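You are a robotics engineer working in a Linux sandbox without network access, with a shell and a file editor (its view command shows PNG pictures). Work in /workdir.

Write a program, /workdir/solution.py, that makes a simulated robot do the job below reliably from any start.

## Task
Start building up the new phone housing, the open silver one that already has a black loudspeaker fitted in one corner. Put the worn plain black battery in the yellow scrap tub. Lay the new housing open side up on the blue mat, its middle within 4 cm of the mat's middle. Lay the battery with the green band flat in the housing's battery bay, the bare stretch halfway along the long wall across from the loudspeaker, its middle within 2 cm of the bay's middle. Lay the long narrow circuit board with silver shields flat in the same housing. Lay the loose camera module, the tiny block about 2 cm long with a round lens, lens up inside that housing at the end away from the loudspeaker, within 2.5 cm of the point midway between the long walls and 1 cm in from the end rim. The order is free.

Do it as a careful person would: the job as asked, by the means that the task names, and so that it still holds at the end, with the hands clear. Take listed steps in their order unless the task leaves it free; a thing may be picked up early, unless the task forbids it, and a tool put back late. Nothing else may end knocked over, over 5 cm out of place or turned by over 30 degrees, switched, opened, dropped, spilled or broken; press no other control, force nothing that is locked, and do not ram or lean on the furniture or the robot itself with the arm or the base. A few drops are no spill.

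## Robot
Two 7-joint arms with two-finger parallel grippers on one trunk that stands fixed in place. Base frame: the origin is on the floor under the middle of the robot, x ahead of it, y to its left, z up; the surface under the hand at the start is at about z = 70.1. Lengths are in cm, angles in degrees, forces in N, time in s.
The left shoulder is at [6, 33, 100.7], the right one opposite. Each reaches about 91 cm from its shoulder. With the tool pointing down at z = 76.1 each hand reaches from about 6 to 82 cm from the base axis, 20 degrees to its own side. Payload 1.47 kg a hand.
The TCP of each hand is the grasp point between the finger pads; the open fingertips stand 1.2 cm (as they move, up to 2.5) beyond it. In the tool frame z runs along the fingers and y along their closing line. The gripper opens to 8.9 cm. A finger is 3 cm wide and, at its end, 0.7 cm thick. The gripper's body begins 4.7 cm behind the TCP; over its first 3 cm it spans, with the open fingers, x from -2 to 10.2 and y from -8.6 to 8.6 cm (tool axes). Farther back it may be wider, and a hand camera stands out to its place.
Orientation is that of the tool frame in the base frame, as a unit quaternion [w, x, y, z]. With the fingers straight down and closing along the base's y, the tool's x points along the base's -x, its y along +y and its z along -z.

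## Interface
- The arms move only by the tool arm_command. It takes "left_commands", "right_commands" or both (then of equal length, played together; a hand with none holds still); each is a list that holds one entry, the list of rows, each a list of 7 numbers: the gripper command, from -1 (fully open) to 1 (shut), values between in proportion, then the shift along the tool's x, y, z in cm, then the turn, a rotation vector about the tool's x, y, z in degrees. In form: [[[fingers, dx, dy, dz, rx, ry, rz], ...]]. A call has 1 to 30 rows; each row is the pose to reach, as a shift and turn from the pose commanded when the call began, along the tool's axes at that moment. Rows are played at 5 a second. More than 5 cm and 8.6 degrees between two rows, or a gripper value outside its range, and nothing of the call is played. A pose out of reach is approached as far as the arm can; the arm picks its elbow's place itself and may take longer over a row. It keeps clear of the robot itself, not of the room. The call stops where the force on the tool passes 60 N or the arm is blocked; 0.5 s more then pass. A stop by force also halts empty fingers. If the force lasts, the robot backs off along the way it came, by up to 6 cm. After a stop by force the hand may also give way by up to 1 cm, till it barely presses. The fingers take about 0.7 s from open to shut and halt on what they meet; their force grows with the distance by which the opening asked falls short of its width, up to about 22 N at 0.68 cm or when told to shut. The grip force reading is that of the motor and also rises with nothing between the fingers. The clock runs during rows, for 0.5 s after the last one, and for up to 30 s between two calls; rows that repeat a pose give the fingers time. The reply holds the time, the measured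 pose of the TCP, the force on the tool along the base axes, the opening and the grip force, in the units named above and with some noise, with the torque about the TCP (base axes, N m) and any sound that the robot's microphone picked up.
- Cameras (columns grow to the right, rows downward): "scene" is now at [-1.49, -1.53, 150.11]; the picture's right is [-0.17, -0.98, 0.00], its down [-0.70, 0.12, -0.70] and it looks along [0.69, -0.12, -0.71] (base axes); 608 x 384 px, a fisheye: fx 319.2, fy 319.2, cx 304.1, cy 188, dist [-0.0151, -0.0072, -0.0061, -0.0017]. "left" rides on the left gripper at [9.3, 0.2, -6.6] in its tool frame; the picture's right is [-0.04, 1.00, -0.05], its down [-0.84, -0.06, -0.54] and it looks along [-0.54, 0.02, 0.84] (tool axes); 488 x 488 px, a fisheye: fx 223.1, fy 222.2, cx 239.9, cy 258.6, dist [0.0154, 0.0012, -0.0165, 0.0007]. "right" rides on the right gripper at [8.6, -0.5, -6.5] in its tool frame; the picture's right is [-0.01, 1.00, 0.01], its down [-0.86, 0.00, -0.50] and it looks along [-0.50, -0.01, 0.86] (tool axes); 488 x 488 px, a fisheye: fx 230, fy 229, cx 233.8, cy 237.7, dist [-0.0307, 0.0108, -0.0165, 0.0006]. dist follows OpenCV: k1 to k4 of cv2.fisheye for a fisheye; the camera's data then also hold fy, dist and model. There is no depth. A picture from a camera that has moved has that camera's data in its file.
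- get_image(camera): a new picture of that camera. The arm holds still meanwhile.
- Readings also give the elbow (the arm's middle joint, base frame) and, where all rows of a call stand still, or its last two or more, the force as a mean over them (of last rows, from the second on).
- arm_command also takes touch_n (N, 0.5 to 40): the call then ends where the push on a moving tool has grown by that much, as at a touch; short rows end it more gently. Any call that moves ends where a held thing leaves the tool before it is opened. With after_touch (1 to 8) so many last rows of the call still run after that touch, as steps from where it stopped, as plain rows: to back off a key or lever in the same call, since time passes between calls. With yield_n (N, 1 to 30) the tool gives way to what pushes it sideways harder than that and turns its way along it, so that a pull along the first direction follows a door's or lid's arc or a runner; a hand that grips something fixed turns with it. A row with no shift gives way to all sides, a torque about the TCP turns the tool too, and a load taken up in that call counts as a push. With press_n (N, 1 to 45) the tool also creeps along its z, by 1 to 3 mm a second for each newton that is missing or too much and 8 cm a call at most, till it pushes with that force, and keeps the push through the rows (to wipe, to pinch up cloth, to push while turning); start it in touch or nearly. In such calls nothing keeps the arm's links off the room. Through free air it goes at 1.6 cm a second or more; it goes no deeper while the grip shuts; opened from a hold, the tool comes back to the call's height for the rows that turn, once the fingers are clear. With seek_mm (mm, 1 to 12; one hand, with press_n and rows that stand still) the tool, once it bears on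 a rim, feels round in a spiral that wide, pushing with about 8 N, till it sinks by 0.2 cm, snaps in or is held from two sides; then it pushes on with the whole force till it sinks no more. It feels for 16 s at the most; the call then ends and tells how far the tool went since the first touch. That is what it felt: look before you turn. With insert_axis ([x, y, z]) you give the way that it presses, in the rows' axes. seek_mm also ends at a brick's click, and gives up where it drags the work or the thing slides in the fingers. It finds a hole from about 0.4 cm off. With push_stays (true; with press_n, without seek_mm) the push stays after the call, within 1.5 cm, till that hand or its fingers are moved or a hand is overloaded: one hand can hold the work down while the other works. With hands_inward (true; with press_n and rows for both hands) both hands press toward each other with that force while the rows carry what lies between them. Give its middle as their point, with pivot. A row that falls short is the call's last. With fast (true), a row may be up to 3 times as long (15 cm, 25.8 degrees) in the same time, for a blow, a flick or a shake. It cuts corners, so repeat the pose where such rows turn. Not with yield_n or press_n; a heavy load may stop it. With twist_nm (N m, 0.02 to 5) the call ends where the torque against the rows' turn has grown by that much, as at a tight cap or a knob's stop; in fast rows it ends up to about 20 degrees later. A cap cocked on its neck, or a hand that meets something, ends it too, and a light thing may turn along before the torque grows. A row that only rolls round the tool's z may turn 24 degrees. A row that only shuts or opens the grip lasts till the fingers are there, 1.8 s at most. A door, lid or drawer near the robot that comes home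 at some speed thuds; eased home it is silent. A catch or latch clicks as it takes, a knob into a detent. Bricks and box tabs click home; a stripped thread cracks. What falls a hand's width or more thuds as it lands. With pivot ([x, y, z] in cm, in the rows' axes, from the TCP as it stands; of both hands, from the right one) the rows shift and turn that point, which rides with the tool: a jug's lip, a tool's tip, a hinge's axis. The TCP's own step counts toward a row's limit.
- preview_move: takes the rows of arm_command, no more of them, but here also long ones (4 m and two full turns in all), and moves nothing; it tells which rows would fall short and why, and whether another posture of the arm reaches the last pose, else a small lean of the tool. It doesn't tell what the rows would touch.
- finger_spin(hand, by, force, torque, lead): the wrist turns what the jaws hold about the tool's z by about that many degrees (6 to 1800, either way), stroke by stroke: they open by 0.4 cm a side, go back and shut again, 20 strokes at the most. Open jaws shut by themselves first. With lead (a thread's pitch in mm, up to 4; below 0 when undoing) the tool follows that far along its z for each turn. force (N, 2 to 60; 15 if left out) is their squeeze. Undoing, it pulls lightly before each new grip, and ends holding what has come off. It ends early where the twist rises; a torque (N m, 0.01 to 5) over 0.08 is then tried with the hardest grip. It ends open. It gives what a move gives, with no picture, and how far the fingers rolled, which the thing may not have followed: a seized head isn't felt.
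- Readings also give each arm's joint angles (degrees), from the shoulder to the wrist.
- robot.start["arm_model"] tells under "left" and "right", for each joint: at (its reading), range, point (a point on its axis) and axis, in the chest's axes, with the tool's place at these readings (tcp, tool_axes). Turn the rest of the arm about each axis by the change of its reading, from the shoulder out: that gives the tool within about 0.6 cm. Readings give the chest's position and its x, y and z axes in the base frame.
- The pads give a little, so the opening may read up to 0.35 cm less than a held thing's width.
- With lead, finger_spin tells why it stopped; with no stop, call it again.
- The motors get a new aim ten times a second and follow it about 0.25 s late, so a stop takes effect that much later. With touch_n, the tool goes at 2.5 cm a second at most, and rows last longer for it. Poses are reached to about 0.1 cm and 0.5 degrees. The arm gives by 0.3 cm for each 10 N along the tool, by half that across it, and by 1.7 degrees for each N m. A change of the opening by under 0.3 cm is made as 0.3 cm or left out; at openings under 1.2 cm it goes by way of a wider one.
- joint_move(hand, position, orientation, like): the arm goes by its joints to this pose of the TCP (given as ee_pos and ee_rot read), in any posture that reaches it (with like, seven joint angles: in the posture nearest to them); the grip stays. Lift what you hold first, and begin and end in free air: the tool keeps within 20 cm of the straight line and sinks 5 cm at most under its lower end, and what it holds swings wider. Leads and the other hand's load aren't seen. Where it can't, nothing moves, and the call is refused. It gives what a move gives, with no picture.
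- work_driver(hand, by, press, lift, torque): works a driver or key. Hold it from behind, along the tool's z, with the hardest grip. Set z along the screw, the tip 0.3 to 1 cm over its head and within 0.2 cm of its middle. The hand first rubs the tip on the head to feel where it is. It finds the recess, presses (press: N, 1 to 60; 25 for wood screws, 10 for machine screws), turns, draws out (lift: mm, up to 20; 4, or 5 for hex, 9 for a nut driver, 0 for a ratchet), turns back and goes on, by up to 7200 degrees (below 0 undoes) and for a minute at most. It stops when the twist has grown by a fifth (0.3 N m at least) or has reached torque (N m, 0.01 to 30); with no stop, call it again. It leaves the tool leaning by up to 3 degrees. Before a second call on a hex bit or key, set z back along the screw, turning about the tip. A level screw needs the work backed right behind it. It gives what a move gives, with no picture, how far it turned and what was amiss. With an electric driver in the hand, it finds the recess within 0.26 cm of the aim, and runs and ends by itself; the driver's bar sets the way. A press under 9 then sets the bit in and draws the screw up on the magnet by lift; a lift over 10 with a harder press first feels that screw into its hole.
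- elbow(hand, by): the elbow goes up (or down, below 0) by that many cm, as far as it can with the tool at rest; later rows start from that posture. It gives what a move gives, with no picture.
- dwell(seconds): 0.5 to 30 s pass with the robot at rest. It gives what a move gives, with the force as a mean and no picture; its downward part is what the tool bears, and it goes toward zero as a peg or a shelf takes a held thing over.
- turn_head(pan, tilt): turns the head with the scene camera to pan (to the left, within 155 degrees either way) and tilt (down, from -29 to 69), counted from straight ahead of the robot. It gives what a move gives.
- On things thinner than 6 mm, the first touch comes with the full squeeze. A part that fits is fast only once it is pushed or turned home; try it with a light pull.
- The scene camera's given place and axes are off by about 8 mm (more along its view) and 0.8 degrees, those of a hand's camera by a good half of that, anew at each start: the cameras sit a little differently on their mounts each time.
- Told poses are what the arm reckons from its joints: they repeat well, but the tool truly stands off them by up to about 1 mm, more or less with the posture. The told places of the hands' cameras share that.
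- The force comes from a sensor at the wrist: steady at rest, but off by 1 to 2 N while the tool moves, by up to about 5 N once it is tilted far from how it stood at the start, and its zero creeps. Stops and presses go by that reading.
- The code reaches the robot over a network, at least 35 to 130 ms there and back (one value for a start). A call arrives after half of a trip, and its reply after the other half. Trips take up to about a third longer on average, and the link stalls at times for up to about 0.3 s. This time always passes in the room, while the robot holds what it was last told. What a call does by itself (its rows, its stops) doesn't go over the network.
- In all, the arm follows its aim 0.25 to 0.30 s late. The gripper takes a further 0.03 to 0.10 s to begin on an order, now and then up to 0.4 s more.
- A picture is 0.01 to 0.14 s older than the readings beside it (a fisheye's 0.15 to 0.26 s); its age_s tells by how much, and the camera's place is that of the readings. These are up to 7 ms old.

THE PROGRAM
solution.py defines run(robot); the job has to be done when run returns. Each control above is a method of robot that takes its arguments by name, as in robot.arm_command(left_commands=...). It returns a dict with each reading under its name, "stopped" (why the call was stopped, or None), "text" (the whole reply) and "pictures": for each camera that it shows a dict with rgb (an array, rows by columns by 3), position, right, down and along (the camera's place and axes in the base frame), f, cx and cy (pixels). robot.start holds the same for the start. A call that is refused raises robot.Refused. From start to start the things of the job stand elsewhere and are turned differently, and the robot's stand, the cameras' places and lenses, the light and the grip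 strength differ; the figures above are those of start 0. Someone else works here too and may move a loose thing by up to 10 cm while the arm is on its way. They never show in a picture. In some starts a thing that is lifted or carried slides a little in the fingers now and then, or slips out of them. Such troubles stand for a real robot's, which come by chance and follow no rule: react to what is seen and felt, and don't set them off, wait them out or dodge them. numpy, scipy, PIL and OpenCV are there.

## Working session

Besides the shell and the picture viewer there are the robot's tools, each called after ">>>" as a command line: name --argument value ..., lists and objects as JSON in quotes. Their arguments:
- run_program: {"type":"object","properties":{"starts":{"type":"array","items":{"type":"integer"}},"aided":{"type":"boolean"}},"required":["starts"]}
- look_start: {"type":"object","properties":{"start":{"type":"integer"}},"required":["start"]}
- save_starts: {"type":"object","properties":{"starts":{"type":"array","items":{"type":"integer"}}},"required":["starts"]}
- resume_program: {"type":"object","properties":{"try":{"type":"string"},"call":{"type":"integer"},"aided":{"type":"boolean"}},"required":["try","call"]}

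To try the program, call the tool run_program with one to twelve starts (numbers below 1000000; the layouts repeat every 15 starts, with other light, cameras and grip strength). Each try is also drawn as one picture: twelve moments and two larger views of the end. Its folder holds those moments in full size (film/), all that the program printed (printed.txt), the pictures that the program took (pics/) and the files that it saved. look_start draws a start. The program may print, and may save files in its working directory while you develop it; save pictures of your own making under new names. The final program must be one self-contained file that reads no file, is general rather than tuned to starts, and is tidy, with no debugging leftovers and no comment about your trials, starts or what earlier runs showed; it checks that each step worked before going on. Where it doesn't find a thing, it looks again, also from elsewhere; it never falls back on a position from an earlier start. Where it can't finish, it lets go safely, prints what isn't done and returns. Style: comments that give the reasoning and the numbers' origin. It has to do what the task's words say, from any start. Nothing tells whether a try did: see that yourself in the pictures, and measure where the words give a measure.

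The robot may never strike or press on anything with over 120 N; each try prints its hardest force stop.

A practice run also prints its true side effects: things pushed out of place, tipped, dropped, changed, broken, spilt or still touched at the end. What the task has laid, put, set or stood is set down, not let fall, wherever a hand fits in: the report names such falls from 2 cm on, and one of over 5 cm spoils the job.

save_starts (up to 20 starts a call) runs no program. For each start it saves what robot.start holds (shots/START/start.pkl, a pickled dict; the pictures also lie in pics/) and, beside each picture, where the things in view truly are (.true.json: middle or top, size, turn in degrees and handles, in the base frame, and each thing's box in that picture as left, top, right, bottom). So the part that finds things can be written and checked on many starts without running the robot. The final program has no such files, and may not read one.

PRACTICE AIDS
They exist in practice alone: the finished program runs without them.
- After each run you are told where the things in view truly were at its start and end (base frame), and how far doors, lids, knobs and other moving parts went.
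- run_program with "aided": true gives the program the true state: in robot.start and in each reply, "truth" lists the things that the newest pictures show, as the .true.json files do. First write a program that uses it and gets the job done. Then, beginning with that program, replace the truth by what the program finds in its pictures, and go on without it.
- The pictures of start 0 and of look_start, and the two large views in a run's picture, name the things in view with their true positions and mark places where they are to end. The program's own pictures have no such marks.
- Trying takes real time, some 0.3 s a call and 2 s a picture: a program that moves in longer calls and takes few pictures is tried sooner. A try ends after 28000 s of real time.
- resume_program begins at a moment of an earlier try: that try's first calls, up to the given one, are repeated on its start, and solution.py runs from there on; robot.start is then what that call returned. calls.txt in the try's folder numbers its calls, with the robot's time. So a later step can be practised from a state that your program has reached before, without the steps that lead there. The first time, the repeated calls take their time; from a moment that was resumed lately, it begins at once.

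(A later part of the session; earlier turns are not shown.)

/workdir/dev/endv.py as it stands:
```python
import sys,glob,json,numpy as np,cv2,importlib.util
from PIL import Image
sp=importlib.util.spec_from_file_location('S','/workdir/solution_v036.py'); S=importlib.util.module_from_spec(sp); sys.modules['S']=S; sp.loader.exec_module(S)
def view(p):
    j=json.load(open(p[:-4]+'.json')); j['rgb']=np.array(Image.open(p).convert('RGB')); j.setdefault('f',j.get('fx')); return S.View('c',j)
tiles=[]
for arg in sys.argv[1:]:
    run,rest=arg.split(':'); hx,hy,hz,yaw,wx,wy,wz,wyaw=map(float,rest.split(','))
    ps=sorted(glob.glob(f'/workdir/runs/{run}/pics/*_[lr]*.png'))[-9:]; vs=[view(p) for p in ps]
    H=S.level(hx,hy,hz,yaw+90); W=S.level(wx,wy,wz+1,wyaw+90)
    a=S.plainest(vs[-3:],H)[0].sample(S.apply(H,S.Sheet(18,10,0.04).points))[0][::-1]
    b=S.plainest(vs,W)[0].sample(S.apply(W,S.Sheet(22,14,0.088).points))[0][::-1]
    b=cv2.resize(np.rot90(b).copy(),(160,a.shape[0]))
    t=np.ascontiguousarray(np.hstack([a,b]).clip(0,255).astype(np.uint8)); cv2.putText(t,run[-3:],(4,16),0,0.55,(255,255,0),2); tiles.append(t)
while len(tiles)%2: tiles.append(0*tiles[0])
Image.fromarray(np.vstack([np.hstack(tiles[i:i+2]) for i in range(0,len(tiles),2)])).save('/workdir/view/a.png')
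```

View /workdir/view/a.png

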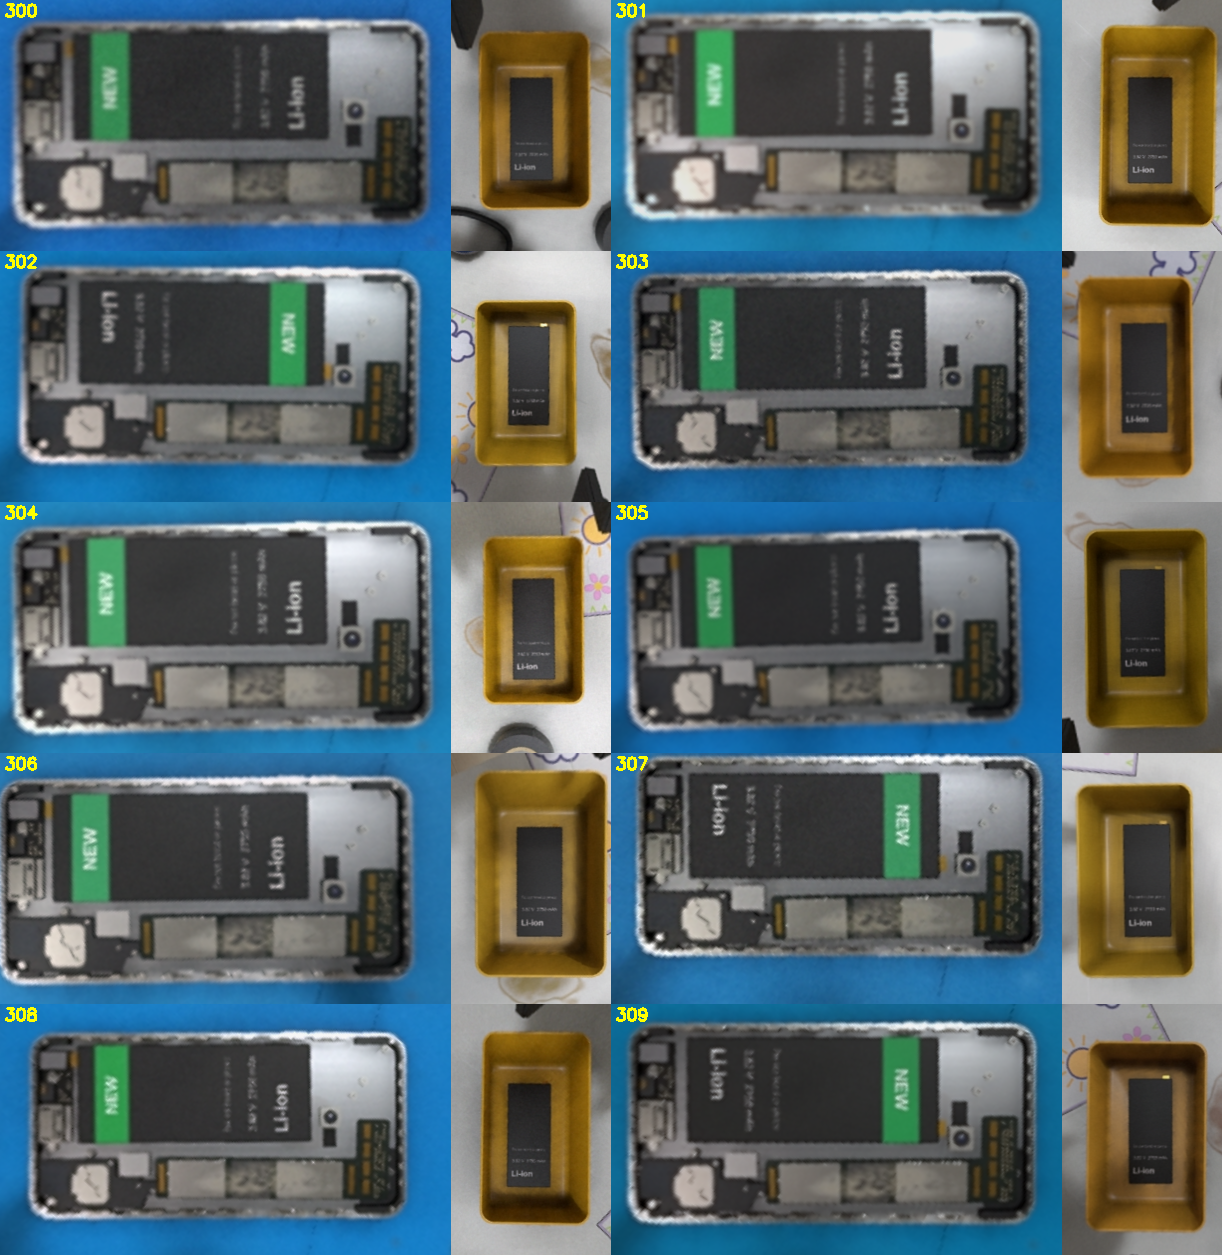

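>>> run_program --starts '[310,311,312,313,314,4021,58213,70007,123459,987650]'

```text
start 310: the program ran to its end; ended at 519 s after 353 calls; force stops 0; side effects: none; picture: runs/037_start310/film.png
truly, at the start (base frame, cm): worn phone battery middle [55.2, -8.8, 71.3], turned -93.0 degrees; scrap tub top [73.7, -31.9, 71.3], turned 69.0 degrees; new phone housing middle [49.8, 21.8, 74.3], turned -89.0 degrees; blue silicone mat middle [53.3, 3.6, 71.1], turned -97.0 degrees; new phone battery middle [76.8, -6.9, 71.1], turned -82.0 degrees; new housing battery bay top [49.1, 23.1, 74.1], turned -89.0 degrees; logic board middle [76.2, 0.5, 71.0], turned -133.0 degrees; camera module middle [66.1, 10.4, 71.4], turned 99.0 degrees; new housing bracket seat top [56.5, 22.3, 74.1], turned -89.0 degrees; cable bracket middle [63.5, -10.5, 71.3], turned -84.0 degrees; brass screwdriver with a blue ring middle [49.3, -14.4, 71.8], turned -83.0 degrees; blue ringed driver swivel cap middle [43.1, -15.2, 71.8], turned to 0.0 degrees (shut 0.0, open 360.0); tweezer leg middle [41.2, -16.6, 71.7], turned to -0.0 degrees (shut 0.0, open 3.0); new charging board middle [42.7, 22.7, 74.3], turned -89.0 degrees; curved tweezers middle [42.1, -16.7, 71.4], turned -30.0 degrees; cracked loudspeaker middle [44.5, 19.4, 74.2], turned -89.0 degrees
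truly, at the end (base frame, cm): worn phone battery middle [73.5, -32.0, 71.5], turned -111.0 degrees; scrap tub top [73.7, -32.0, 71.3], turned 69.0 degrees; new phone housing middle [53.1, 3.3, 71.5], turned -172.0 degrees; blue silicone mat middle [53.3, 3.6, 71.1], turned -97.0 degrees; new phone battery middle [54.3, 4.5, 71.4], turned 8.0 degrees; new housing battery bay top [54.3, 4.1, 71.2], turned -172.0 degrees; logic board middle [51.9, 0.8, 71.5], turned -173.0 degrees; camera module middle [53.7, -1.6, 71.5], turned 98.0 degrees; new housing bracket seat top [54.4, -3.4, 71.2], turned -172.0 degrees; ribbed driver swivel cap middle [47.3, 21.8, 72.0], turned to -0.0 degrees (shut 0.0, open 360.0); teal driver swivel cap middle [46.7, 20.5, 72.0], turned to -0.0 degrees (shut 0.0, open 360.0); tool case lid middle [50.9, 20.9, 73.8], turned to -0.0 degrees (shut 0.0, open 178.0); faceted driver swivel cap middle [45.4, 19.1, 71.9], turned to -0.0 degrees (shut 0.0, open 360.0); tweezer leg middle [41.2, -16.6, 71.7], turned to -0.0 degrees (shut 0.0, open 3.0); curved tweezers middle [42.1, -16.7, 71.4], turned -30.0 degrees; pale green cable tie middle [49.8, 31.1, 68.1], turned 132.0 degrees
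truly, parts that move: blue ringed driver swivel cap turns from 0 (shut) to 360 (open) degrees: 0 at the start, 0 to 0 on the way, 0 at the end; tweezer leg turns from 0 (shut) to 3 (open) degrees: -0 at the start, -0 to -0 on the way, -0 at the end; tool case lid turns from 0 (shut) to 178 (open) degrees: -0 at the start, -0 to -0 on the way, -0 at the end; faceted driver swivel cap turns from 0 (shut) to 360 (open) degrees: 0 at the start, 0 to 0 on the way, -0 at the end; teal driver swivel cap turns from 0 (shut) to 360 (open) degrees: -0 at the start, -0 to -0 on the way, -0 at the end; black ringed driver swivel cap turns from 0 (shut) to 360 (open) degrees: -0 at the start, -0 to -0 on the way, -0 at the end; clear drawer slides from -42 (shut) to 130 (open) mm: 0 at the start, 0 to 0 on the way, 0 at the end; ribbed driver swivel cap turns from 0 (shut) to 360 (open) degrees: -0 at the start, -0 to -0 on the way, -0 at the end
Trying again: the worn battery is no longer where it was seen
Done: all five parts were seen in their places.

start 311: the program ran to its end; ended at 466 s after 312 calls; force stops 0; side effects: none; picture: runs/037_start311/film.png
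truly, at the start (base frame, cm): worn phone battery middle [52.0, -0.1, 71.0], turned -80.0 degrees; scrap tub top [64.0, -25.3, 71.0], turned 12.0 degrees; new phone housing middle [40.7, 26.8, 74.0], turned -77.0 degrees; blue silicone mat middle [48.0, 11.5, 70.8], turned -86.0 degrees; new phone battery middle [74.9, 4.1, 70.8], turned -61.0 degrees; new housing battery bay top [39.8, 27.9, 73.8], turned -77.0 degrees; logic board middle [73.6, -4.2, 70.7], turned 139.0 degrees; camera module middle [60.0, 20.9, 71.1], turned 105.0 degrees; new housing bracket seat top [47.2, 28.7, 73.8], turned -77.0 degrees; tool case lid middle [41.9, 26.3, 73.5], turned to -0.0 degrees (shut 0.0, open 178.0); cracked loudspeaker middle [36.0, 23.3, 73.9], turned -77.0 degrees; faceted silver screwdriver middle [42.9, 25.3, 71.6], turned -72.0 degrees; bamboo probe stick middle [45.8, 24.0, 71.3], turned 104.0 degrees; small red and white brush middle [46.1, 23.3, 71.4], turned 102.0 degrees; clear tool case middle [41.9, 26.4, 71.9], turned -78.0 degrees; new charging board middle [33.6, 26.2, 74.0], turned -77.0 degrees
truly, at the end (base frame, cm): worn phone battery middle [63.9, -25.3, 71.2], turned -168.0 degrees; scrap tub top [64.0, -25.3, 71.0], turned 12.0 degrees; new phone housing middle [47.7, 11.5, 71.2], turned -161.0 degrees; blue silicone mat middle [48.1, 11.5, 70.8], turned -86.0 degrees; new phone battery middle [48.6, 12.8, 71.1], turned -161.0 degrees; new housing battery bay top [48.8, 12.5, 70.9], turned -161.0 degrees; logic board middle [47.1, 8.9, 71.2], turned -161.0 degrees; camera module middle [49.3, 6.8, 71.2], turned 109.0 degrees; new housing bracket seat top [50.3, 5.2, 70.9], turned -161.0 degrees; tool case lid middle [42.0, 26.2, 73.5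], turned to -0.0 degrees (shut 0.0, open 178.0); ribbed driver swivel cap middle [38.2, 26.3, 71.7], turned to 0.0 degrees (shut 0.0, open 360.0); teal driver swivel cap middle [38.0, 24.9, 71.7], turned to -0.0 degrees (shut 0.0, open 360.0); ribbed silver screwdriver middle [44.0, 28.7, 71.7], turned -68.0 degrees; faceted driver swivel cap middle [37.0, 23.3, 71.6], turned to 0.0 degrees (shut 0.0, open 360.0); teal screwdriver middle [43.8, 27.3, 71.7], turned -68.0 degrees; clear tool case middle [41.9, 26.3, 71.9], turned -78.0 degrees
truly, parts that move: tool case lid turns from 0 (shut) to 178 (open) degrees: -0 at the start, -0 to -0 on the way, -0 at the end; blue ringed driver swivel cap turns from 0 (shut) to 360 (open) degrees: 0 at the start, 0 to 0 on the way, 0 at the end; tweezer leg turns from 0 (shut) to 3 (open) degrees: -0 at the start, -0 to -0 on the way, -0 at the end; faceted driver swivel cap turns from 0 (shut) to 360 (open) degrees: 0 at the start, 0 to 0 on the way, 0 at the end; black ringed driver swivel cap turns from 0 (shut) to 360 (open) degrees: -0 at the start, -0 to -0 on the way, -0 at the end; clear drawer slides from -42 (shut) to 130 (open) mm: 0 at the start, 0 to 0 on the way, 0 at the end; teal driver swivel cap turns from 0 (shut) to 360 (open) degrees: -0 at the start, -0 to -0 on the way, -0 at the end; ribbed driver swivel cap turns from 0 (shut) to 360 (open) degrees: 0 at the start, 0 to 0 on the way, 0 at the end
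Done: all five parts were seen in their places.

start 312: the program ran to its end; ended at 548 s after 372 calls; force stops 0; side effects: none; picture: runs/037_start312/film.png
truly, at the start (base frame, cm): worn phone battery middle [54.1, -9.3, 71.6], turned 104.0 degrees; scrap tub top [58.8, -33.9, 71.6], turned 80.0 degrees; new phone housing middle [48.1, 19.6, 74.6], turned -88.0 degrees; blue silicone mat middle [52.3, 3.2, 71.5], turned -97.0 degrees; new phone battery middle [66.0, -26.4, 71.4], turned -94.0 degrees; new housing battery bay top [47.5, 20.9, 74.4], turned -88.0 degrees; logic board middle [82.3, 2.5, 71.3], turned 97.0 degrees; new housing bracket seat top [54.9, 20.3, 74.4], turned -88.0 degrees; brass screwdriver with a blue ring middle [48.2, -14.8, 72.2], turned -83.0 degrees; tweezer leg middle [40.1, -16.9, 72.0], turned to -0.0 degrees (shut 0.0, open 3.0); curved tweezers middle [41.0, -17.0, 71.7], turned -31.0 degrees; new charging board middle [41.1, 20.4, 74.6], turned -88.0 degrees; cracked loudspeaker middle [42.9, 17.1, 74.5], turned -88.0 degrees; tool case lid middle [49.2, 18.9, 74.1], turned to -0.0 degrees (shut 0.0, open 178.0); black ringed driver swivel cap middle [39.1, 2.5, 72.2], turned to -0.0 degrees (shut 0.0, open 360.0); faceted silver screwdriver middle [50.0, 17.7, 72.3], turned -83.0 degrees
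truly, at the end (base frame, cm): worn phone battery middle [58.6, -34.4, 71.8], turned 80.0 degrees; scrap tub top [58.6, -34.6, 71.7], turned 80.0 degrees; new phone housing middle [52.2, 3.0, 71.8], turned -172.0 degrees; blue silicone mat middle [52.3, 3.2, 71.5], turned -97.0 degrees; new phone battery middle [53.3, 4.1, 71.7], turned 8.0 degrees; new housing battery bay top [53.4, 3.8, 71.6], turned -172.0 degrees; logic board middle [50.9, 0.5, 71.8], turned -171.0 degrees; camera module middle [52.7, -1.9, 71.9], turned 98.0 degrees; new housing bracket seat top [53.5, -3.7, 71.6], turned -172.0 degrees; ribbed driver swivel cap middle [45.7, 19.6, 72.3], turned to 0.0 degrees (shut 0.0, open 360.0); tweezer leg middle [40.1, -16.9, 72.0], turned to -0.0 degrees (shut 0.0, open 3.0); curved tweezers middle [41.0, -17.0, 71.7], turned -31.0 degrees; tool case lid middle [49.3, 18.8, 74.1], turned to -0.0 degrees (shut 0.0, open 178.0); teal driver swivel cap middle [45.2, 18.3, 72.3], turned to -0.0 degrees (shut 0.0, open 360.0); faceted driver swivel cap middle [43.9, 16.9, 72.2], turned to 0.0 degrees (shut 0.0, open 360.0); pale green cable tie middle [49.2, 30.7, 68.5], turned 131.0 degrees
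truly, parts that move: tweezer leg turns from 0 (shut) to 3 (open) degrees: -0 at the start, -0 to -0 on the way, -0 at the end; tool case lid turns from 0 (shut) to 178 (open) degrees: -0 at the start, -0 to -0 on the way, -0 at the end; black ringed driver swivel cap turns from 0 (shut) to 360 (open) degrees: -0 at the start, -0 to -0 on the way, -0 at the end; clear drawer slides from -42 (shut) to 130 (open) mm: 0 at the start, 0 to 0 on the way, 0 at the end; blue ringed driver swivel cap turns from 0 (shut) to 360 (open) degrees: 0 at the start, 0 to 0 on the way, 0 at the end; faceted driver swivel cap turns from 0 (shut) to 360 (open) degrees: 0 at the start, 0 to 0 on the way, 0 at the end; teal driver swivel cap turns from 0 (shut) to 360 (open) degrees: -0 at the start, -0 to -0 on the way, -0 at the end; ribbed driver swivel cap turns from 0 (shut) to 360 (open) degrees: 0 at the start, 0 to 0 on the way, 0 at the end
Done: all five parts were seen in their places.

start 313: the program ran to its end; ended at 470 s after 337 calls; force stops 0; side effects: none; picture: runs/037_start313/film.png
truly, at the start (base frame, cm): worn phone battery middle [50.8, -4.7, 70.4], turned -108.0 degrees; scrap tub top [59.9, -41.2, 70.3], turned 81.0 degrees; new phone housing middle [45.1, 23.6, 73.4], turned -88.0 degrees; blue silicone mat middle [49.4, 7.2, 70.2], turned -97.0 degrees; new phone battery middle [61.5, -24.0, 70.1], turned -84.0 degrees; new housing battery bay top [44.5, 24.9, 73.2], turned -88.0 degrees; logic board middle [74.3, 6.9, 70.1], turned 109.0 degrees; camera module middle [62.3, 14.3, 70.5], turned 98.0 degrees; new housing bracket seat top [51.9, 24.2, 73.2], turned -88.0 degrees; cable bracket middle [59.4, -7.1, 70.3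], turned -85.0 degrees; alcohol damper pot middle [76.0, -14.0, 71.5], turned -69.0 degrees; vibration motor middle [61.0, 1.9, 70.4], turned -87.0 degrees; brass screwdriver with a blue ring middle [45.2, -10.8, 70.9], turned -83.0 degrees; cracked loudspeaker middle [39.9, 21.1, 73.3], turned -88.0 degrees; new charging board middle [38.1, 24.4, 73.3], turned -88.0 degrees; tool case lid middle [46.3, 22.9, 72.9], turned to -0.0 degrees (shut 0.0, open 178.0)
truly, at the end (base frame, cm): worn phone battery middle [59.8, -41.0, 70.5], turned -99.0 degrees; scrap tub top [59.9, -41.1, 70.3], turned 81.0 degrees; new phone housing middle [49.2, 7.2, 70.6], turned -173.0 degrees; blue silicone mat middle [49.4, 7.2, 70.2], turned -97.0 degrees; new phone battery middle [50.4, 8.5, 70.5], turned 8.0 degrees; new housing battery bay top [50.4, 8.0, 70.3], turned -173.0 degrees; logic board middle [47.9, 4.7, 70.6], turned -172.0 degrees; camera module middle [49.8, 2.3, 70.6], turned 98.0 degrees; new housing bracket seat top [50.5, 0.5, 70.3], turned -173.0 degrees; ribbed driver swivel cap middle [42.7, 23.6, 71.1], turned to 0.0 degrees (shut 0.0, open 360.0); tool case lid middle [46.3, 22.8, 72.9], turned to -0.0 degrees (shut 0.0, open 178.0); teal driver swivel cap middle [42.2, 22.3, 71.0], turned to 0.0 degrees (shut 0.0, open 360.0); faceted driver swivel cap middle [40.9, 20.9, 71.0], turned to 0.0 degrees (shut 0.0, open 360.0); ribbed silver screwdriver middle [48.8, 24.8, 71.1], turned -79.0 degrees; clear tool case middle [46.3, 22.9, 71.3], turned -90.0 degrees; teal screwdriver middle [48.3, 23.5, 71.0], turned -79.0 degrees
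truly, parts that move: tool case lid turns from 0 (shut) to 178 (open) degrees: -0 at the start, -0 to -0 on the way, -0 at the end; teal driver swivel cap turns from 0 (shut) to 360 (open) degrees: -0 at the start, -0 to -0 on the way, 0 at the end; faceted driver swivel cap turns from 0 (shut) to 360 (open) degrees: 0 at the start, 0 to 0 on the way, 0 at the end; tweezer leg turns from 0 (shut) to 3 (open) degrees: -0 at the start, -0 to -0 on the way, -0 at the end; blue ringed driver swivel cap turns from 0 (shut) to 360 (open) degrees: 0 at the start, 0 to 0 on the way, 0 at the end; black ringed driver swivel cap turns from 0 (shut) to 360 (open) degrees: -0 at the start, -0 to -0 on the way, -0 at the end; extractor rotor turns from 0 (shut) to 360 (open) degrees: -0 at the start, -0 to -0 on the way, -0 at the end; clear drawer slides from -42 (shut) to 130 (open) mm: 0 at the start, 0 to 0 on the way, 0 at the end
Done: all five parts were seen in their places.

start 314: the program ran to its end; ended at 487 s after 318 calls; force stops 0; side effects: none; picture: runs/037_start314/film.png
truly, at the start (base frame, cm): worn phone battery middle [50.7, -5.8, 70.7], turned 96.0 degrees; scrap tub top [63.4, -30.4, 70.7], turned -179.0 degrees; new phone housing middle [42.3, 22.6, 73.7], turned -84.0 degrees; blue silicone mat middle [47.8, 6.5, 70.5], turned -93.0 degrees; new phone battery middle [70.9, -12.8, 70.4], turned -78.0 degrees; new housing battery bay top [41.6, 23.8, 73.5], turned -84.0 degrees; logic board middle [67.4, -2.4, 70.4], turned -176.0 degrees; camera module middle [60.6, 14.2, 70.8], turned -41.0 degrees; new housing bracket seat top [49.1, 23.7, 73.5], turned -84.0 degrees; yellow scrap tub middle [63.4, -30.4, 72.6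], turned -179.0 degrees; cable bracket middle [58.8, -7.0, 70.6], turned -80.0 degrees; brass screwdriver with a blue ring middle [44.9, -11.8, 71.2], turned -79.0 degrees; cracked loudspeaker middle [37.3, 19.7, 73.6], turned -84.0 degrees; tool case lid middle [43.5, 22.0, 73.2], turned to -0.0 degrees (shut 0.0, open 178.0); new charging board middle [35.3, 22.8, 73.6], turned -84.0 degrees; faceted silver screwdriver middle [44.4, 20.8, 71.3], turned -79.0 degrees
truly, at the end (base frame, cm): worn phone battery middle [63.3, -30.5, 70.8], turned -180.0 degrees; scrap tub top [63.3, -30.4, 70.7], turned -179.0 degrees; new phone housing middle [47.6, 6.4, 70.9], turned -168.0 degrees; blue silicone mat middle [47.8, 6.5, 70.5], turned -93.0 degrees; new phone battery middle [48.6, 7.6, 70.8], turned 12.0 degrees; new housing battery bay top [48.7, 7.2, 70.6], turned -168.0 degrees; logic board middle [46.5, 4.0, 70.9], turned -168.0 degrees; camera module middle [48.5, 1.5, 70.9], turned -78.0 degrees; new housing bracket seat top [49.4, -0.2, 70.6], turned -168.0 degrees; tool case lid middle [43.6, 21.8, 73.2], turned to -0.0 degrees (shut 0.0, open 178.0); ribbed driver swivel cap middle [39.9, 22.4, 71.4], turned to -0.0 degrees (shut 0.0, open 360.0); teal driver swivel cap middle [39.5, 21.0, 71.3], turned to -0.0 degrees (shut 0.0, open 360.0); ribbed silver screwdriver middle [45.9, 24.0, 71.4], turned -75.0 degrees; faceted driver swivel cap middle [38.3, 19.6, 71.3], turned to -0.0 degrees (shut 0.0, open 360.0); pale green cable tie middle [42.6, 33.7, 67.5], turned 135.0 degrees; teal screwdriver middle [45.6, 22.6, 71.3], turned -75.0 degrees
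truly, parts that move: tool case lid turns from 0 (shut) to 178 (open) degrees: -0 at the start, -0 to -0 on the way, -0 at the end; blue ringed driver swivel cap turns from 0 (shut) to 360 (open) degrees: 0 at the start, 0 to 0 on the way, 0 at the end; tweezer leg turns from 0 (shut) to 3 (open) degrees: -0 at the start, -0 to -0 on the way, -0 at the end; clear drawer slides from -42 (shut) to 130 (open) mm: 0 at the start, 0 to 0 on the way, 0 at the end; black ringed driver swivel cap turns from 0 (shut) to 360 (open) degrees: -0 at the start, -0 to -0 on the way, -0 at the end; faceted driver swivel cap turns from 0 (shut) to 360 (open) degrees: -0 at the start, -0 to -0 on the way, -0 at the end; teal driver swivel cap turns from 0 (shut) to 360 (open) degrees: -0 at the start, -0 to -0 on the way, -0 at the end; ribbed driver swivel cap turns from 0 (shut) to 360 (open) degrees: -0 at the start, -0 to -0 on the way, -0 at the end
Done: all five parts were seen in their places.

start 4021: the program ran to its end; ended at 701 s after 475 calls; force stops 0; side effects: none; picture: runs/037_start4021/film.png
truly, at the start (base frame, cm): worn phone battery middle [49.4, 0.2, 70.3], turned 81.0 degrees; scrap tub top [68.3, -29.3, 70.2], turned -40.0 degrees; new phone housing middle [39.5, 28.5, 73.3], turned -78.0 degrees; blue silicone mat middle [46.5, 12.0, 70.1], turned -91.0 degrees; new phone battery middle [70.4, -15.8, 70.0], turned -96.0 degrees; new housing battery bay top [38.6, 29.6, 73.0], turned -78.0 degrees; logic board middle [72.3, 8.5, 70.0], turned -174.0 degrees; camera module middle [58.8, 20.1, 70.4], turned -85.0 degrees; new housing bracket seat top [46.0, 30.3, 73.1], turned -78.0 degrees; brass screwdriver with a blue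 ring middle [44.3, -6.4, 70.8], turned -77.0 degrees; blue ringed driver swivel cap middle [38.3, -7.7, 70.8], turned to 0.0 degrees (shut 0.0, open 360.0); tool case lid middle [40.7, 28.0, 72.8], turned to -0.0 degrees (shut 0.0, open 178.0); tweezer leg middle [36.5, -9.3, 70.7], turned to -0.0 degrees (shut 0.0, open 3.0); cracked loudspeaker middle [34.8, 25.1, 73.2], turned -78.0 degrees; curved tweezers middle [37.4, -9.3, 70.3], turned -24.0 degrees; new charging board middle [32.4, 28.0, 73.2], turned -78.0 degrees
truly, at the end (base frame, cm): worn phone battery middle [68.2, -29.2, 70.4], turned 140.0 degrees; scrap tub top [68.3, -29.3, 70.2], turned -40.0 degrees; new phone housing middle [46.4, 11.6, 70.4], turned -165.0 degrees; blue silicone mat middle [46.5, 12.0, 70.1], turned -91.0 degrees; new phone battery middle [47.3, 13.1, 70.4], turned 15.0 degrees; new housing battery bay top [47.6, 12.5, 70.2], turned -165.0 degrees; logic board middle [45.5, 9.2, 70.5], turned -165.0 degrees; camera module middle [47.6, 6.7, 70.5], turned -75.0 degrees; new housing bracket seat top [48.6, 5.2, 70.2], turned -165.0 degrees; tool case lid middle [40.8, 27.9, 72.8], turned to -0.0 degrees (shut 0.0, open 178.0); ribbed driver swivel cap middle [37.1, 28.0, 70.9], turned to 0.0 degrees (shut 0.0, open 360.0); teal driver swivel cap middle [36.8, 26.6, 70.9], turned to -0.0 degrees (shut 0.0, open 360.0); ribbed silver screwdriver middle [42.9, 30.3, 71.0], turned -68.0 degrees; faceted driver swivel cap middle [35.8, 25.0, 70.9], turned to 0.0 degrees (shut 0.0, open 360.0); teal screwdriver middle [42.7, 28.9, 70.9], turned -69.0 degrees; clear tool case middle [40.8, 28.0, 71.2], turned -79.0 degrees
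truly, parts that move: blue ringed driver swivel cap turns from 0 (shut) to 360 (open) degrees: 0 at the start, 0 to 0 on the way, 0 at the end; tool case lid turns from 0 (shut) to 178 (open) degrees: -0 at the start, -0 to -0 on the way, -0 at the end; tweezer leg turns from 0 (shut) to 3 (open) degrees: -0 at the start, -0 to -0 on the way, -0 at the end; faceted driver swivel cap turns from 0 (shut) to 360 (open) degrees: 0 at the start, 0 to 0 on the way, 0 at the end; black ringed driver swivel cap turns from 0 (shut) to 360 (open) degrees: -0 at the start, -0 to -0 on the way, -0 at the end; clear drawer slides from -42 (shut) to 130 (open) mm: 0 at the start, 0 to 0 on the way, 0 at the end; spray bottle trigger turns from 0 (shut) to 20 (open) degrees: -0 at the start, -0 to -0 on the way, -0 at the end; extractor rotor turns from 0 (shut) to 360 (open) degrees: -0 at the start, -0 to -0 on the way, -0 at the end
Trying again: the worn battery slipped out of the fingers
Trying again: the circuit board slipped out of the fingers
Trying again: the circuit board is no longer where it was seen
Done: all five parts were seen in their places.

start 58213: the program ran to its end; ended at 499 s after 340 calls; force stops 0; side effects: none; picture: runs/037_start58213/film.png
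truly, at the start (base frame, cm): worn phone battery middle [50.8, -4.7, 70.4], turned -108.0 degrees; scrap tub top [59.9, -41.2, 70.3], turned 81.0 degrees; new phone housing middle [45.1, 23.6, 73.4], turned -88.0 degrees; blue silicone mat middle [49.4, 7.2, 70.2], turned -97.0 degrees; new phone battery middle [61.5, -24.0, 70.1], turned -84.0 degrees; new housing battery bay top [44.5, 24.9, 73.2], turned -88.0 degrees; logic board middle [74.3, 6.9, 70.1], turned 109.0 degrees; camera module middle [62.3, 14.3, 70.5], turned 98.0 degrees; new housing bracket seat top [51.9, 24.2, 73.2], turned -88.0 degrees; cable bracket middle [59.4, -7.1, 70.3], turned -85.0 degrees; tool case lid middle [46.3, 22.9, 72.9], turned to -0.0 degrees (shut 0.0, open 178.0); alcohol damper pot middle [76.0, -14.0, 71.5], turned -69.0 degrees; new charging board middle [38.1, 24.4, 73.3], turned -88.0 degrees; cracked loudspeaker middle [39.9, 21.1, 73.3], turned -88.0 degrees; brass screwdriver with a blue ring middle [45.2, -10.8, 70.9], turned -83.0 degrees; faceted silver screwdriver middle [47.1, 21.7, 71.0], turned -83.0 degrees
truly, at the end (base frame, cm): worn phone battery middle [59.8, -40.9, 70.5], turned -98.0 degrees; scrap tub top [59.9, -41.1, 70.3], turned 81.0 degrees; new phone housing middle [49.1, 7.1, 70.6], turned -172.0 degrees; blue silicone mat middle [49.4, 7.2, 70.2], turned -97.0 degrees; new phone battery middle [50.1, 8.4, 70.5], turned 8.0 degrees; new housing battery bay top [50.3, 7.8, 70.3], turned -172.0 degrees; logic board middle [47.8, 4.7, 70.6], turned -172.0 degrees; camera module middle [49.7, 2.1, 70.6], turned 98.0 degrees; new housing bracket seat top [50.4, 0.4, 70.3], turned -172.0 degrees; ribbed driver swivel cap middle [42.7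, 23.5, 71.1], turned to -0.0 degrees (shut 0.0, open 360.0); tool case lid middle [46.4, 22.7, 72.9], turned to -0.0 degrees (shut 0.0, open 178.0); teal driver swivel cap middle [42.2, 22.2, 71.0], turned to -0.0 degrees (shut 0.0, open 360.0); faceted driver swivel cap middle [41.0, 20.8, 71.0], turned to 0.0 degrees (shut 0.0, open 360.0); ribbed silver screwdriver middle [48.8, 24.8, 71.1], turned -78.0 degrees; clear tool case middle [46.4, 22.8, 71.3], turned -89.0 degrees; teal screwdriver middle [48.4, 23.4, 71.1], turned -79.0 degrees
truly, parts that move: tool case lid turns from 0 (shut) to 178 (open) degrees: -0 at the start, -0 to -0 on the way, -0 at the end; faceted driver swivel cap turns from 0 (shut) to 360 (open) degrees: 0 at the start, 0 to 0 on the way, 0 at the end; tweezer leg turns from 0 (shut) to 3 (open) degrees: -0 at the start, -0 to -0 on the way, -0 at the end; blue ringed driver swivel cap turns from 0 (shut) to 360 (open) degrees: 0 at the start, 0 to 0 on the way, 0 at the end; black ringed driver swivel cap turns from 0 (shut) to 360 (open) degrees: -0 at the start, -0 to -0 on the way, -0 at the end; clear drawer slides from -42 (shut) to 130 (open) mm: 0 at the start, 0 to 0 on the way, 0 at the end; extractor rotor turns from 0 (shut) to 360 (open) degrees: -0 at the start, -0 to -0 on the way, -0 at the end; teal driver swivel cap turns from 0 (shut) to 360 (open) degrees: -0 at the start, -0 to -0 on the way, -0 at the end
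Done: all five parts were seen in their places.

start 70007: the program ran to its end; ended at 568 s after 410 calls; force stops 0; side effects: none; picture: runs/037_start70007/film.png
truly, at the start (base frame, cm): worn phone battery middle [50.1, -0.8, 71.0], turned -90.0 degrees; scrap tub top [65.7, -21.5, 71.0], turned 113.0 degrees; new phone housing middle [43.1, 28.5, 74.1], turned -77.0 degrees; blue silicone mat middle [47.6, 11.3, 70.9], turned -94.0 degrees; new phone battery middle [72.3, 5.2, 70.8], turned -99.0 degrees; new housing battery bay top [42.2, 29.6, 73.8], turned -77.0 degrees; logic board middle [70.8, 13.0, 70.7], turned -113.0 degrees; camera module middle [60.1, 18.9, 71.1], turned -75.0 degrees; new housing bracket seat top [49.6, 30.4, 73.9], turned -77.0 degrees; cable bracket middle [58.5, -2.3, 71.0], turned -81.0 degrees; brass screwdriver with a blue ring middle [44.5, -6.9, 71.6], turned -80.0 degrees; vibration motor middle [59.5, 6.8, 71.0], turned -83.0 degrees; blue ringed driver swivel cap middle [38.4, -8.0, 71.6], turned to 0.0 degrees (shut 0.0, open 360.0); tweezer leg middle [36.6, -9.4, 71.4], turned to -0.0 degrees (shut 0.0, open 3.0); curved tweezers middle [37.5, -9.5, 71.1], turned -27.0 degrees; yellow scrap tub middle [65.7, -21.5, 72.7], turned 113.0 degrees
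truly, at the end (base frame, cm): worn phone battery middle [65.6, -21.4, 71.2], turned -67.0 degrees; scrap tub top [65.7, -21.4, 71.0], turned 113.0 degrees; new phone housing middle [47.1, 10.9, 71.2], turned -167.0 degrees; blue silicone mat middle [47.6, 11.3, 70.9], turned -94.0 degrees; new phone battery middle [48.2, 12.2, 71.1], turned -167.0 degrees; new housing battery bay top [48.3, 11.8, 71.0], turned -167.0 degrees; logic board middle [46.1, 8.4, 71.2], turned -167.0 degrees; camera module middle [48.2, 6.1, 71.2], turned -77.0 degrees; new housing bracket seat top [49.0, 4.4, 71.0], turned -167.0 degrees; tool case lid middle [44.4, 27.8, 73.5], turned to -0.0 degrees (shut 0.0, open 178.0); ribbed driver swivel cap middle [40.7, 27.9, 71.7], turned to 0.0 degrees (shut 0.0, open 360.0); teal driver swivel cap middle [40.5, 26.6, 71.7], turned to -0.0 degrees (shut 0.0, open 360.0); faceted driver swivel cap middle [39.5, 24.9, 71.6], turned to -0.0 degrees (shut 0.0, open 360.0); ribbed silver screwdriver middle [46.5, 30.3, 71.8], turned -68.0 degrees; clear tool case middle [44.4, 27.9, 72.0], turned -78.0 degrees; teal screwdriver middle [46.3, 28.9, 71.7], turned -68.0 degrees
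truly, parts that move: blue ringed driver swivel cap turns from 0 (shut) to 360 (open) degrees: 0 at the start, 0 to 0 on the way, 0 at the end; tweezer leg turns from 0 (shut) to 3 (open) degrees: -0 at the start, -0 to -0 on the way, -0 at the end; tool case lid turns from 0 (shut) to 178 (open) degrees: -0 at the start, -0 to -0 on the way, -0 at the end; faceted driver swivel cap turns from 0 (shut) to 360 (open) degrees: 0 at the start, 0 to 0 on the way, -0 at the end; black ringed driver swivel cap turns from 0 (shut) to 360 (open) degrees: -0 at the start, -0 to -0 on the way, -0 at the end; clear drawer slides from -42 (shut) to 130 (open) mm: 0 at the start, 0 to 0 on the way, 0 at the end; teal driver swivel cap turns from 0 (shut) to 360 (open) degrees: -0 at the start, -0 to -0 on the way, -0 at the end; ribbed driver swivel cap turns from 0 (shut) to 360 (open) degrees: 0 at the start, 0 to 0 on the way, 0 at the end
Trying again: the circuit board slipped out of the fingers
Done: all five parts were seen in their places.

start 123459: the program ran to its end; ended at 477 s after 311 calls; force stops 0; side effects: none; picture: runs/037_start123459/film.png
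truly, at the start (base frame, cm): worn phone battery middle [49.9, 6.8, 71.4], turned -116.0 degrees; scrap tub top [66.3, -18.0, 71.4], turned 158.0 degrees; new phone housing middle [40.1, 34.8, 74.4], turned -77.0 degrees; blue silicone mat middle [46.5, 18.9, 71.2], turned -87.0 degrees; new phone battery middle [69.9, 2.7, 71.2], turned -87.0 degrees; new housing battery bay top [39.3, 36.0, 74.2], turned -77.0 degrees; logic board middle [71.6, 9.4, 71.1], turned 103.0 degrees; camera module middle [58.2, 28.6, 71.5], turned -51.0 degrees; new housing bracket seat top [46.7, 36.8, 74.2], turned -77.0 degrees; brass screwdriver with a blue ring middle [45.7, 0.4, 72.0], turned -73.0 degrees; blue ringed driver swivel cap middle [39.7, -1.4, 72.0], turned to 0.0 degrees (shut 0.0, open 360.0); tweezer leg middle [38.1, -3.0, 71.8], turned to -0.0 degrees (shut 0.0, open 3.0); curved tweezers middle [39.0, -3.0, 71.5], turned -20.0 degrees; cable bracket middle [58.9, 6.7, 71.4], turned -74.0 degrees; tool case lid middle [41.4, 34.4, 73.9], turned to -0.0 degrees (shut 0.0, open 178.0); cracked loudspeaker middle [35.5, 31.4, 74.3], turned -77.0 degrees
truly, at the end (base frame, cm): worn phone battery middle [66.4, -18.0, 71.6], turned -22.0 degrees; scrap tub top [66.3, -18.0, 71.4], turned 158.0 degrees; new phone housing middle [46.4, 18.8, 71.6], turned -162.0 degrees; blue silicone mat middle [46.5, 18.9, 71.2], turned -87.0 degrees; new phone battery middle [47.3, 20.1, 71.5], turned -162.0 degrees; new housing battery bay top [47.4, 19.8, 71.4], turned -162.0 degrees; logic board middle [45.7, 16.1, 71.6], turned -162.0 degrees; camera module middle [47.8, 14.0, 71.6], turned -72.0 degrees; new housing bracket seat top [48.9, 12.5, 71.4], turned -162.0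 degrees; tool case lid middle [41.6, 34.1, 73.9], turned to -0.0 degrees (shut 0.0, open 178.0); ribbed driver swivel cap middle [37.9, 34.2, 72.1], turned to 0.0 degrees (shut 0.0, open 360.0); teal driver swivel cap middle [37.7, 32.8, 72.1], turned to -0.0 degrees (shut 0.0, open 360.0); faceted driver swivel cap middle [36.7, 31.2, 72.0], turned to 0.0 degrees (shut 0.0, open 360.0); clear tool case middle [41.6, 34.2, 72.3], turned -79.0 degrees; ribbed silver screwdriver middle [43.7, 36.5, 72.1], turned -68.0 degrees; teal screwdriver middle [43.5, 35.1, 72.1], turned -69.0 degrees
truly, parts that move: blue ringed driver swivel cap turns from 0 (shut) to 360 (open) degrees: 0 at the start, 0 to 0 on the way, 0 at the end; tweezer leg turns from 0 (shut) to 3 (open) degrees: -0 at the start, -0 to -0 on the way, -0 at the end; tool case lid turns from 0 (shut) to 178 (open) degrees: -0 at the start, -0 to -0 on the way, -0 at the end; faceted driver swivel cap turns from 0 (shut) to 360 (open) degrees: 0 at the start, 0 to 0 on the way, 0 at the end; teal driver swivel cap turns from 0 (shut) to 360 (open) degrees: -0 at the start, -0 to -0 on the way, -0 at the end; black ringed driver swivel cap turns from 0 (shut) to 360 (open) degrees: -0 at the start, -0 to -0 on the way, -0 at the end; clear drawer slides from -42 (shut) to 130 (open) mm: 0 at the start, 0 to 0 on the way, 0 at the end; ribbed driver swivel cap turns from 0 (shut) to 360 (open) degrees: 0 at the start, 0 to 0 on the way, 0 at the end
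Done: all five parts were seen in their places.

start 987650: the program ran to its end; ended at 671 s after 486 calls; force stops 0; side effects: none; picture: runs/037_start987650/film.png
truly, at the start (base frame, cm): worn phone battery middle [54.0, -6.8, 71.7], turned -91.0 degrees; scrap tub top [65.2, -37.7, 71.7], turned -100.0 degrees; new phone housing middle [45.5, 22.1, 74.7], turned -83.0 degrees; blue silicone mat middle [51.4, 5.5, 71.5], turned -95.0 degrees; new phone battery middle [76.8, -0.7, 71.4], turned -78.0 degrees; new housing battery bay top [44.7, 23.3, 74.5], turned -83.0 degrees; logic board middle [80.6, 5.0, 71.4], turned 74.0 degrees; new housing bracket seat top [52.2, 23.4, 74.5], turned -83.0 degrees; cracked loudspeaker middle [40.5, 19.1, 74.6], turned -83.0 degrees; new charging board middle [38.4, 22.2, 74.6], turned -83.0 degrees; tweezer leg middle [40.1, -15.1, 72.1], turned to -0.0 degrees (shut 0.0, open 3.0); brass screwdriver with a blue ring middle [48.1, -12.7, 72.2], turned -81.0 degrees; curved tweezers middle [41.0, -15.2, 71.8], turned -28.0 degrees; tool case lid middle [46.7, 21.5, 74.2], turned to -0.0 degrees (shut 0.0, open 178.0); faceted driver swivel cap middle [41.5, 19.1, 72.3], turned to 0.0 degrees (shut 0.0, open 360.0); faceted silver screwdriver middle [47.6, 20.4, 72.3], turned -78.0 degrees
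truly, at the end (base frame, cm): worn phone battery middle [65.1, -37.6, 71.8], turned -100.0 degrees; scrap tub top [65.2, -37.7, 71.7], turned -100.0 degrees; new phone housing middle [51.3, 5.5, 71.9], turned -170.0 degrees; blue silicone mat middle [51.4, 5.5, 71.5], turned -95.0 degrees; new phone battery middle [52.5, 6.8, 71.8], turned 11.0 degrees; new housing battery bay top [52.5, 6.3, 71.6], turned -170.0 degrees; logic board middle [50.3, 3.0, 71.9], turned -171.0 degrees; camera module middle [52.1, 0.5, 71.9], turned 100.0 degrees; new housing bracket seat top [52.9, -1.1, 71.6], turned -170.0 degrees; ribbed driver swivel cap middle [43.1, 21.9, 72.4], turned to 0.0 degrees (shut 0.0, open 360.0); tool case lid middle [46.8, 21.4, 74.2], turned to -0.0 degrees (shut 0.0, open 178.0); teal driver swivel cap middle [42.7, 20.5, 72.3], turned to -0.0 degrees (shut 0.0, open 360.0); faceted driver swivel cap middle [41.5, 19.0, 72.3], turned to 0.0 degrees (shut 0.0, open 360.0); ribbed silver screwdriver middle [49.1, 23.7, 72.4], turned -74.0 degrees; pale green cable tie middle [47.0, 32.9, 68.5], turned 134.0 degrees; clear tool case middle [46.8, 21.5, 72.6], turned -84.0 degrees
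truly, parts that move: tweezer leg turns from 0 (shut) to 3 (open) degrees: -0 at the start, -0 to -0 on the way, -0 at the end; tool case lid turns from 0 (shut) to 178 (open) degrees: -0 at the start, -0 to -0 on the way, -0 at the end; faceted driver swivel cap turns from 0 (shut) to 360 (open) degrees: 0 at the start, 0 to 0 on the way, 0 at the end; black ringed driver swivel cap turns from 0 (shut) to 360 (open) degrees: -0 at the start, -0 to -0 on the way, -0 at the end; blue ringed driver swivel cap turns from 0 (shut) to 360 (open) degrees: 0 at the start, 0 to 0 on the way, 0 at the end; clear drawer slides from -42 (shut) to 130 (open) mm: 0 at the start, 0 to 0 on the way, 0 at the end; teal driver swivel cap turns from 0 (shut) to 360 (open) degrees: -0 at the start, -0 to -0 on the way, -0 at the end; ribbed driver swivel cap turns from 0 (shut) to 360 (open) degrees: 0 at the start, 0 to 0 on the way, 0 at the end
Trying again: the worn battery slipped out of the fingers
Trying again: the circuit board slipped out of the fingers
Trying again: the circuit board slipped out of the fingers
Done: all five parts were seen in their places.
```

```bash
cd /workdir; cmp solution.py solution_v036.py && cmp solution.py runs/037_start310/solution.py && echo "solution.py is the tested file"; grep -nE "open\(|pickle|truth|_log|import (os|sys|json)" solution.py; python3 - <<'EOF'
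import numpy as np
D={310:((73.5,-32.0),(73.7,-32.0),(53.1,3.3),(53.3,3.6),(54.3,4.5),(54.3,4.1),(53.7,-1.6),(54.4,-3.4)),
311:((63.9,-25.3),(64.0,-25.3),(47.7,11.5),(48.1,11.5),(48.6,12.8),(48.8,12.5),(49.3,6.8),(50.3,5.2)),
312:((58.6,-34.4),(58.6,-34.6),(52.2,3.0),(52.3,3.2),(53.3,4.1),(53.4,3.8),(52.7,-1.9),(53.5,-3.7)),
313:((59.8,-41.0),(59.9,-41.1),(49.2,7.2),(49.4,7.2),(50.4,8.5),(50.4,8.0),(49.8,2.3),(50.5,0.5)),
314:((63.3,-30.5),(63.3,-30.4),(47.6,6.4),(47.8,6.5),(48.6,7.6),(48.7,7.2),(48.5,1.5),(49.4,-0.2)),
4021:((68.2,-29.2),(68.3,-29.3),(46.4,11.6),(46.5,12.0),(47.3,13.1),(47.6,12.5),(47.6,6.7),(48.6,5.2)),
58213:((59.8,-40.9),(59.9,-41.1),(49.1,7.1),(49.4,7.2),(50.1,8.4),(50.3,7.8),(49.7,2.1),(50.4,0.4)),
70007:((65.6,-21.4),(65.7,-21.4),(47.1,10.9),(47.6,11.3),(48.2,12.2),(48.3,11.8),(48.2,6.1),(49.0,4.4)),
123459:((66.4,-18.0),(66.3,-18.0),(46.4,18.8),(46.5,18.9),(47.3,20.1),(47.4,19.8),(47.8,14.0),(48.9,12.5)),
987650:((65.1,-37.6),(65.2,-37.7),(51.3,5.5),(51.4,5.5),(52.5,6.8),(52.5,6.3),(52.1,0.5),(52.9,-1.1))}
d=lambda a,b:np.hypot(a[0]-b[0],a[1]-b[1])
for s,p in D.items(): print(s,'worn-tub %.1f  housing-mat %.1f  battery-bay %.1f  module-spot %.1f'%tuple(d(p[i],p[i+1]) for i in (0,2,4,6)))
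EOF
python3 dev/endv.py 037_start310:53.1,3.3,71.5,-172,73.5,-32,71.5,-111 037_start311:47.7,11.5,71.2,-161,63.9,-25.3,71.2,-168 037_start312:52.2,3,71.8,-172,58.6,-34.4,71.8,80 037_start313:49.2,7.2,70.6,-173,59.8,-41,70.5,-99 037_start314:47.6,6.4,70.9,-168,63.3,-30.5,70.8,-180 037_start4021:46.4,11.6,70.4,-165,68.2,-29.2,70.4,140 037_start58213:49.1,7.1,70.6,-172,59.8,-40.9,70.5,-98 037_start70007:47.1,10.9,71.2,-167,65.6,-21.4,71.2,-67 037_start123459:46.4,18.8,71.6,-162,66.4,-18,71.6,-22 037_start987650:51.3,5.5,71.9,-170,65.1,-37.6,71.8,-100
```

```text
solution.py is the tested file
310 worn-tub 0.2  housing-mat 0.4  battery-bay 0.4  module-spot 1.9
311 worn-tub 0.1  housing-mat 0.4  battery-bay 0.4  module-spot 1.9
312 worn-tub 0.2  housing-mat 0.2  battery-bay 0.3  module-spot 2.0
313 worn-tub 0.1  housing-mat 0.2  battery-bay 0.5  module-spot 1.9
314 worn-tub 0.1  housing-mat 0.2  battery-bay 0.4  module-spot 1.9
4021 worn-tub 0.1  housing-mat 0.4  battery-bay 0.7  module-spot 1.8
58213 worn-tub 0.2  housing-mat 0.3  battery-bay 0.6  module-spot 1.8
70007 worn-tub 0.1  housing-mat 0.6  battery-bay 0.4  module-spot 1.9
123459 worn-tub 0.1  housing-mat 0.1  battery-bay 0.3  module-spot 1.9
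987650 worn-tub 0.1  housing-mat 0.1  battery-bay 0.5  module-spot 1.8
```

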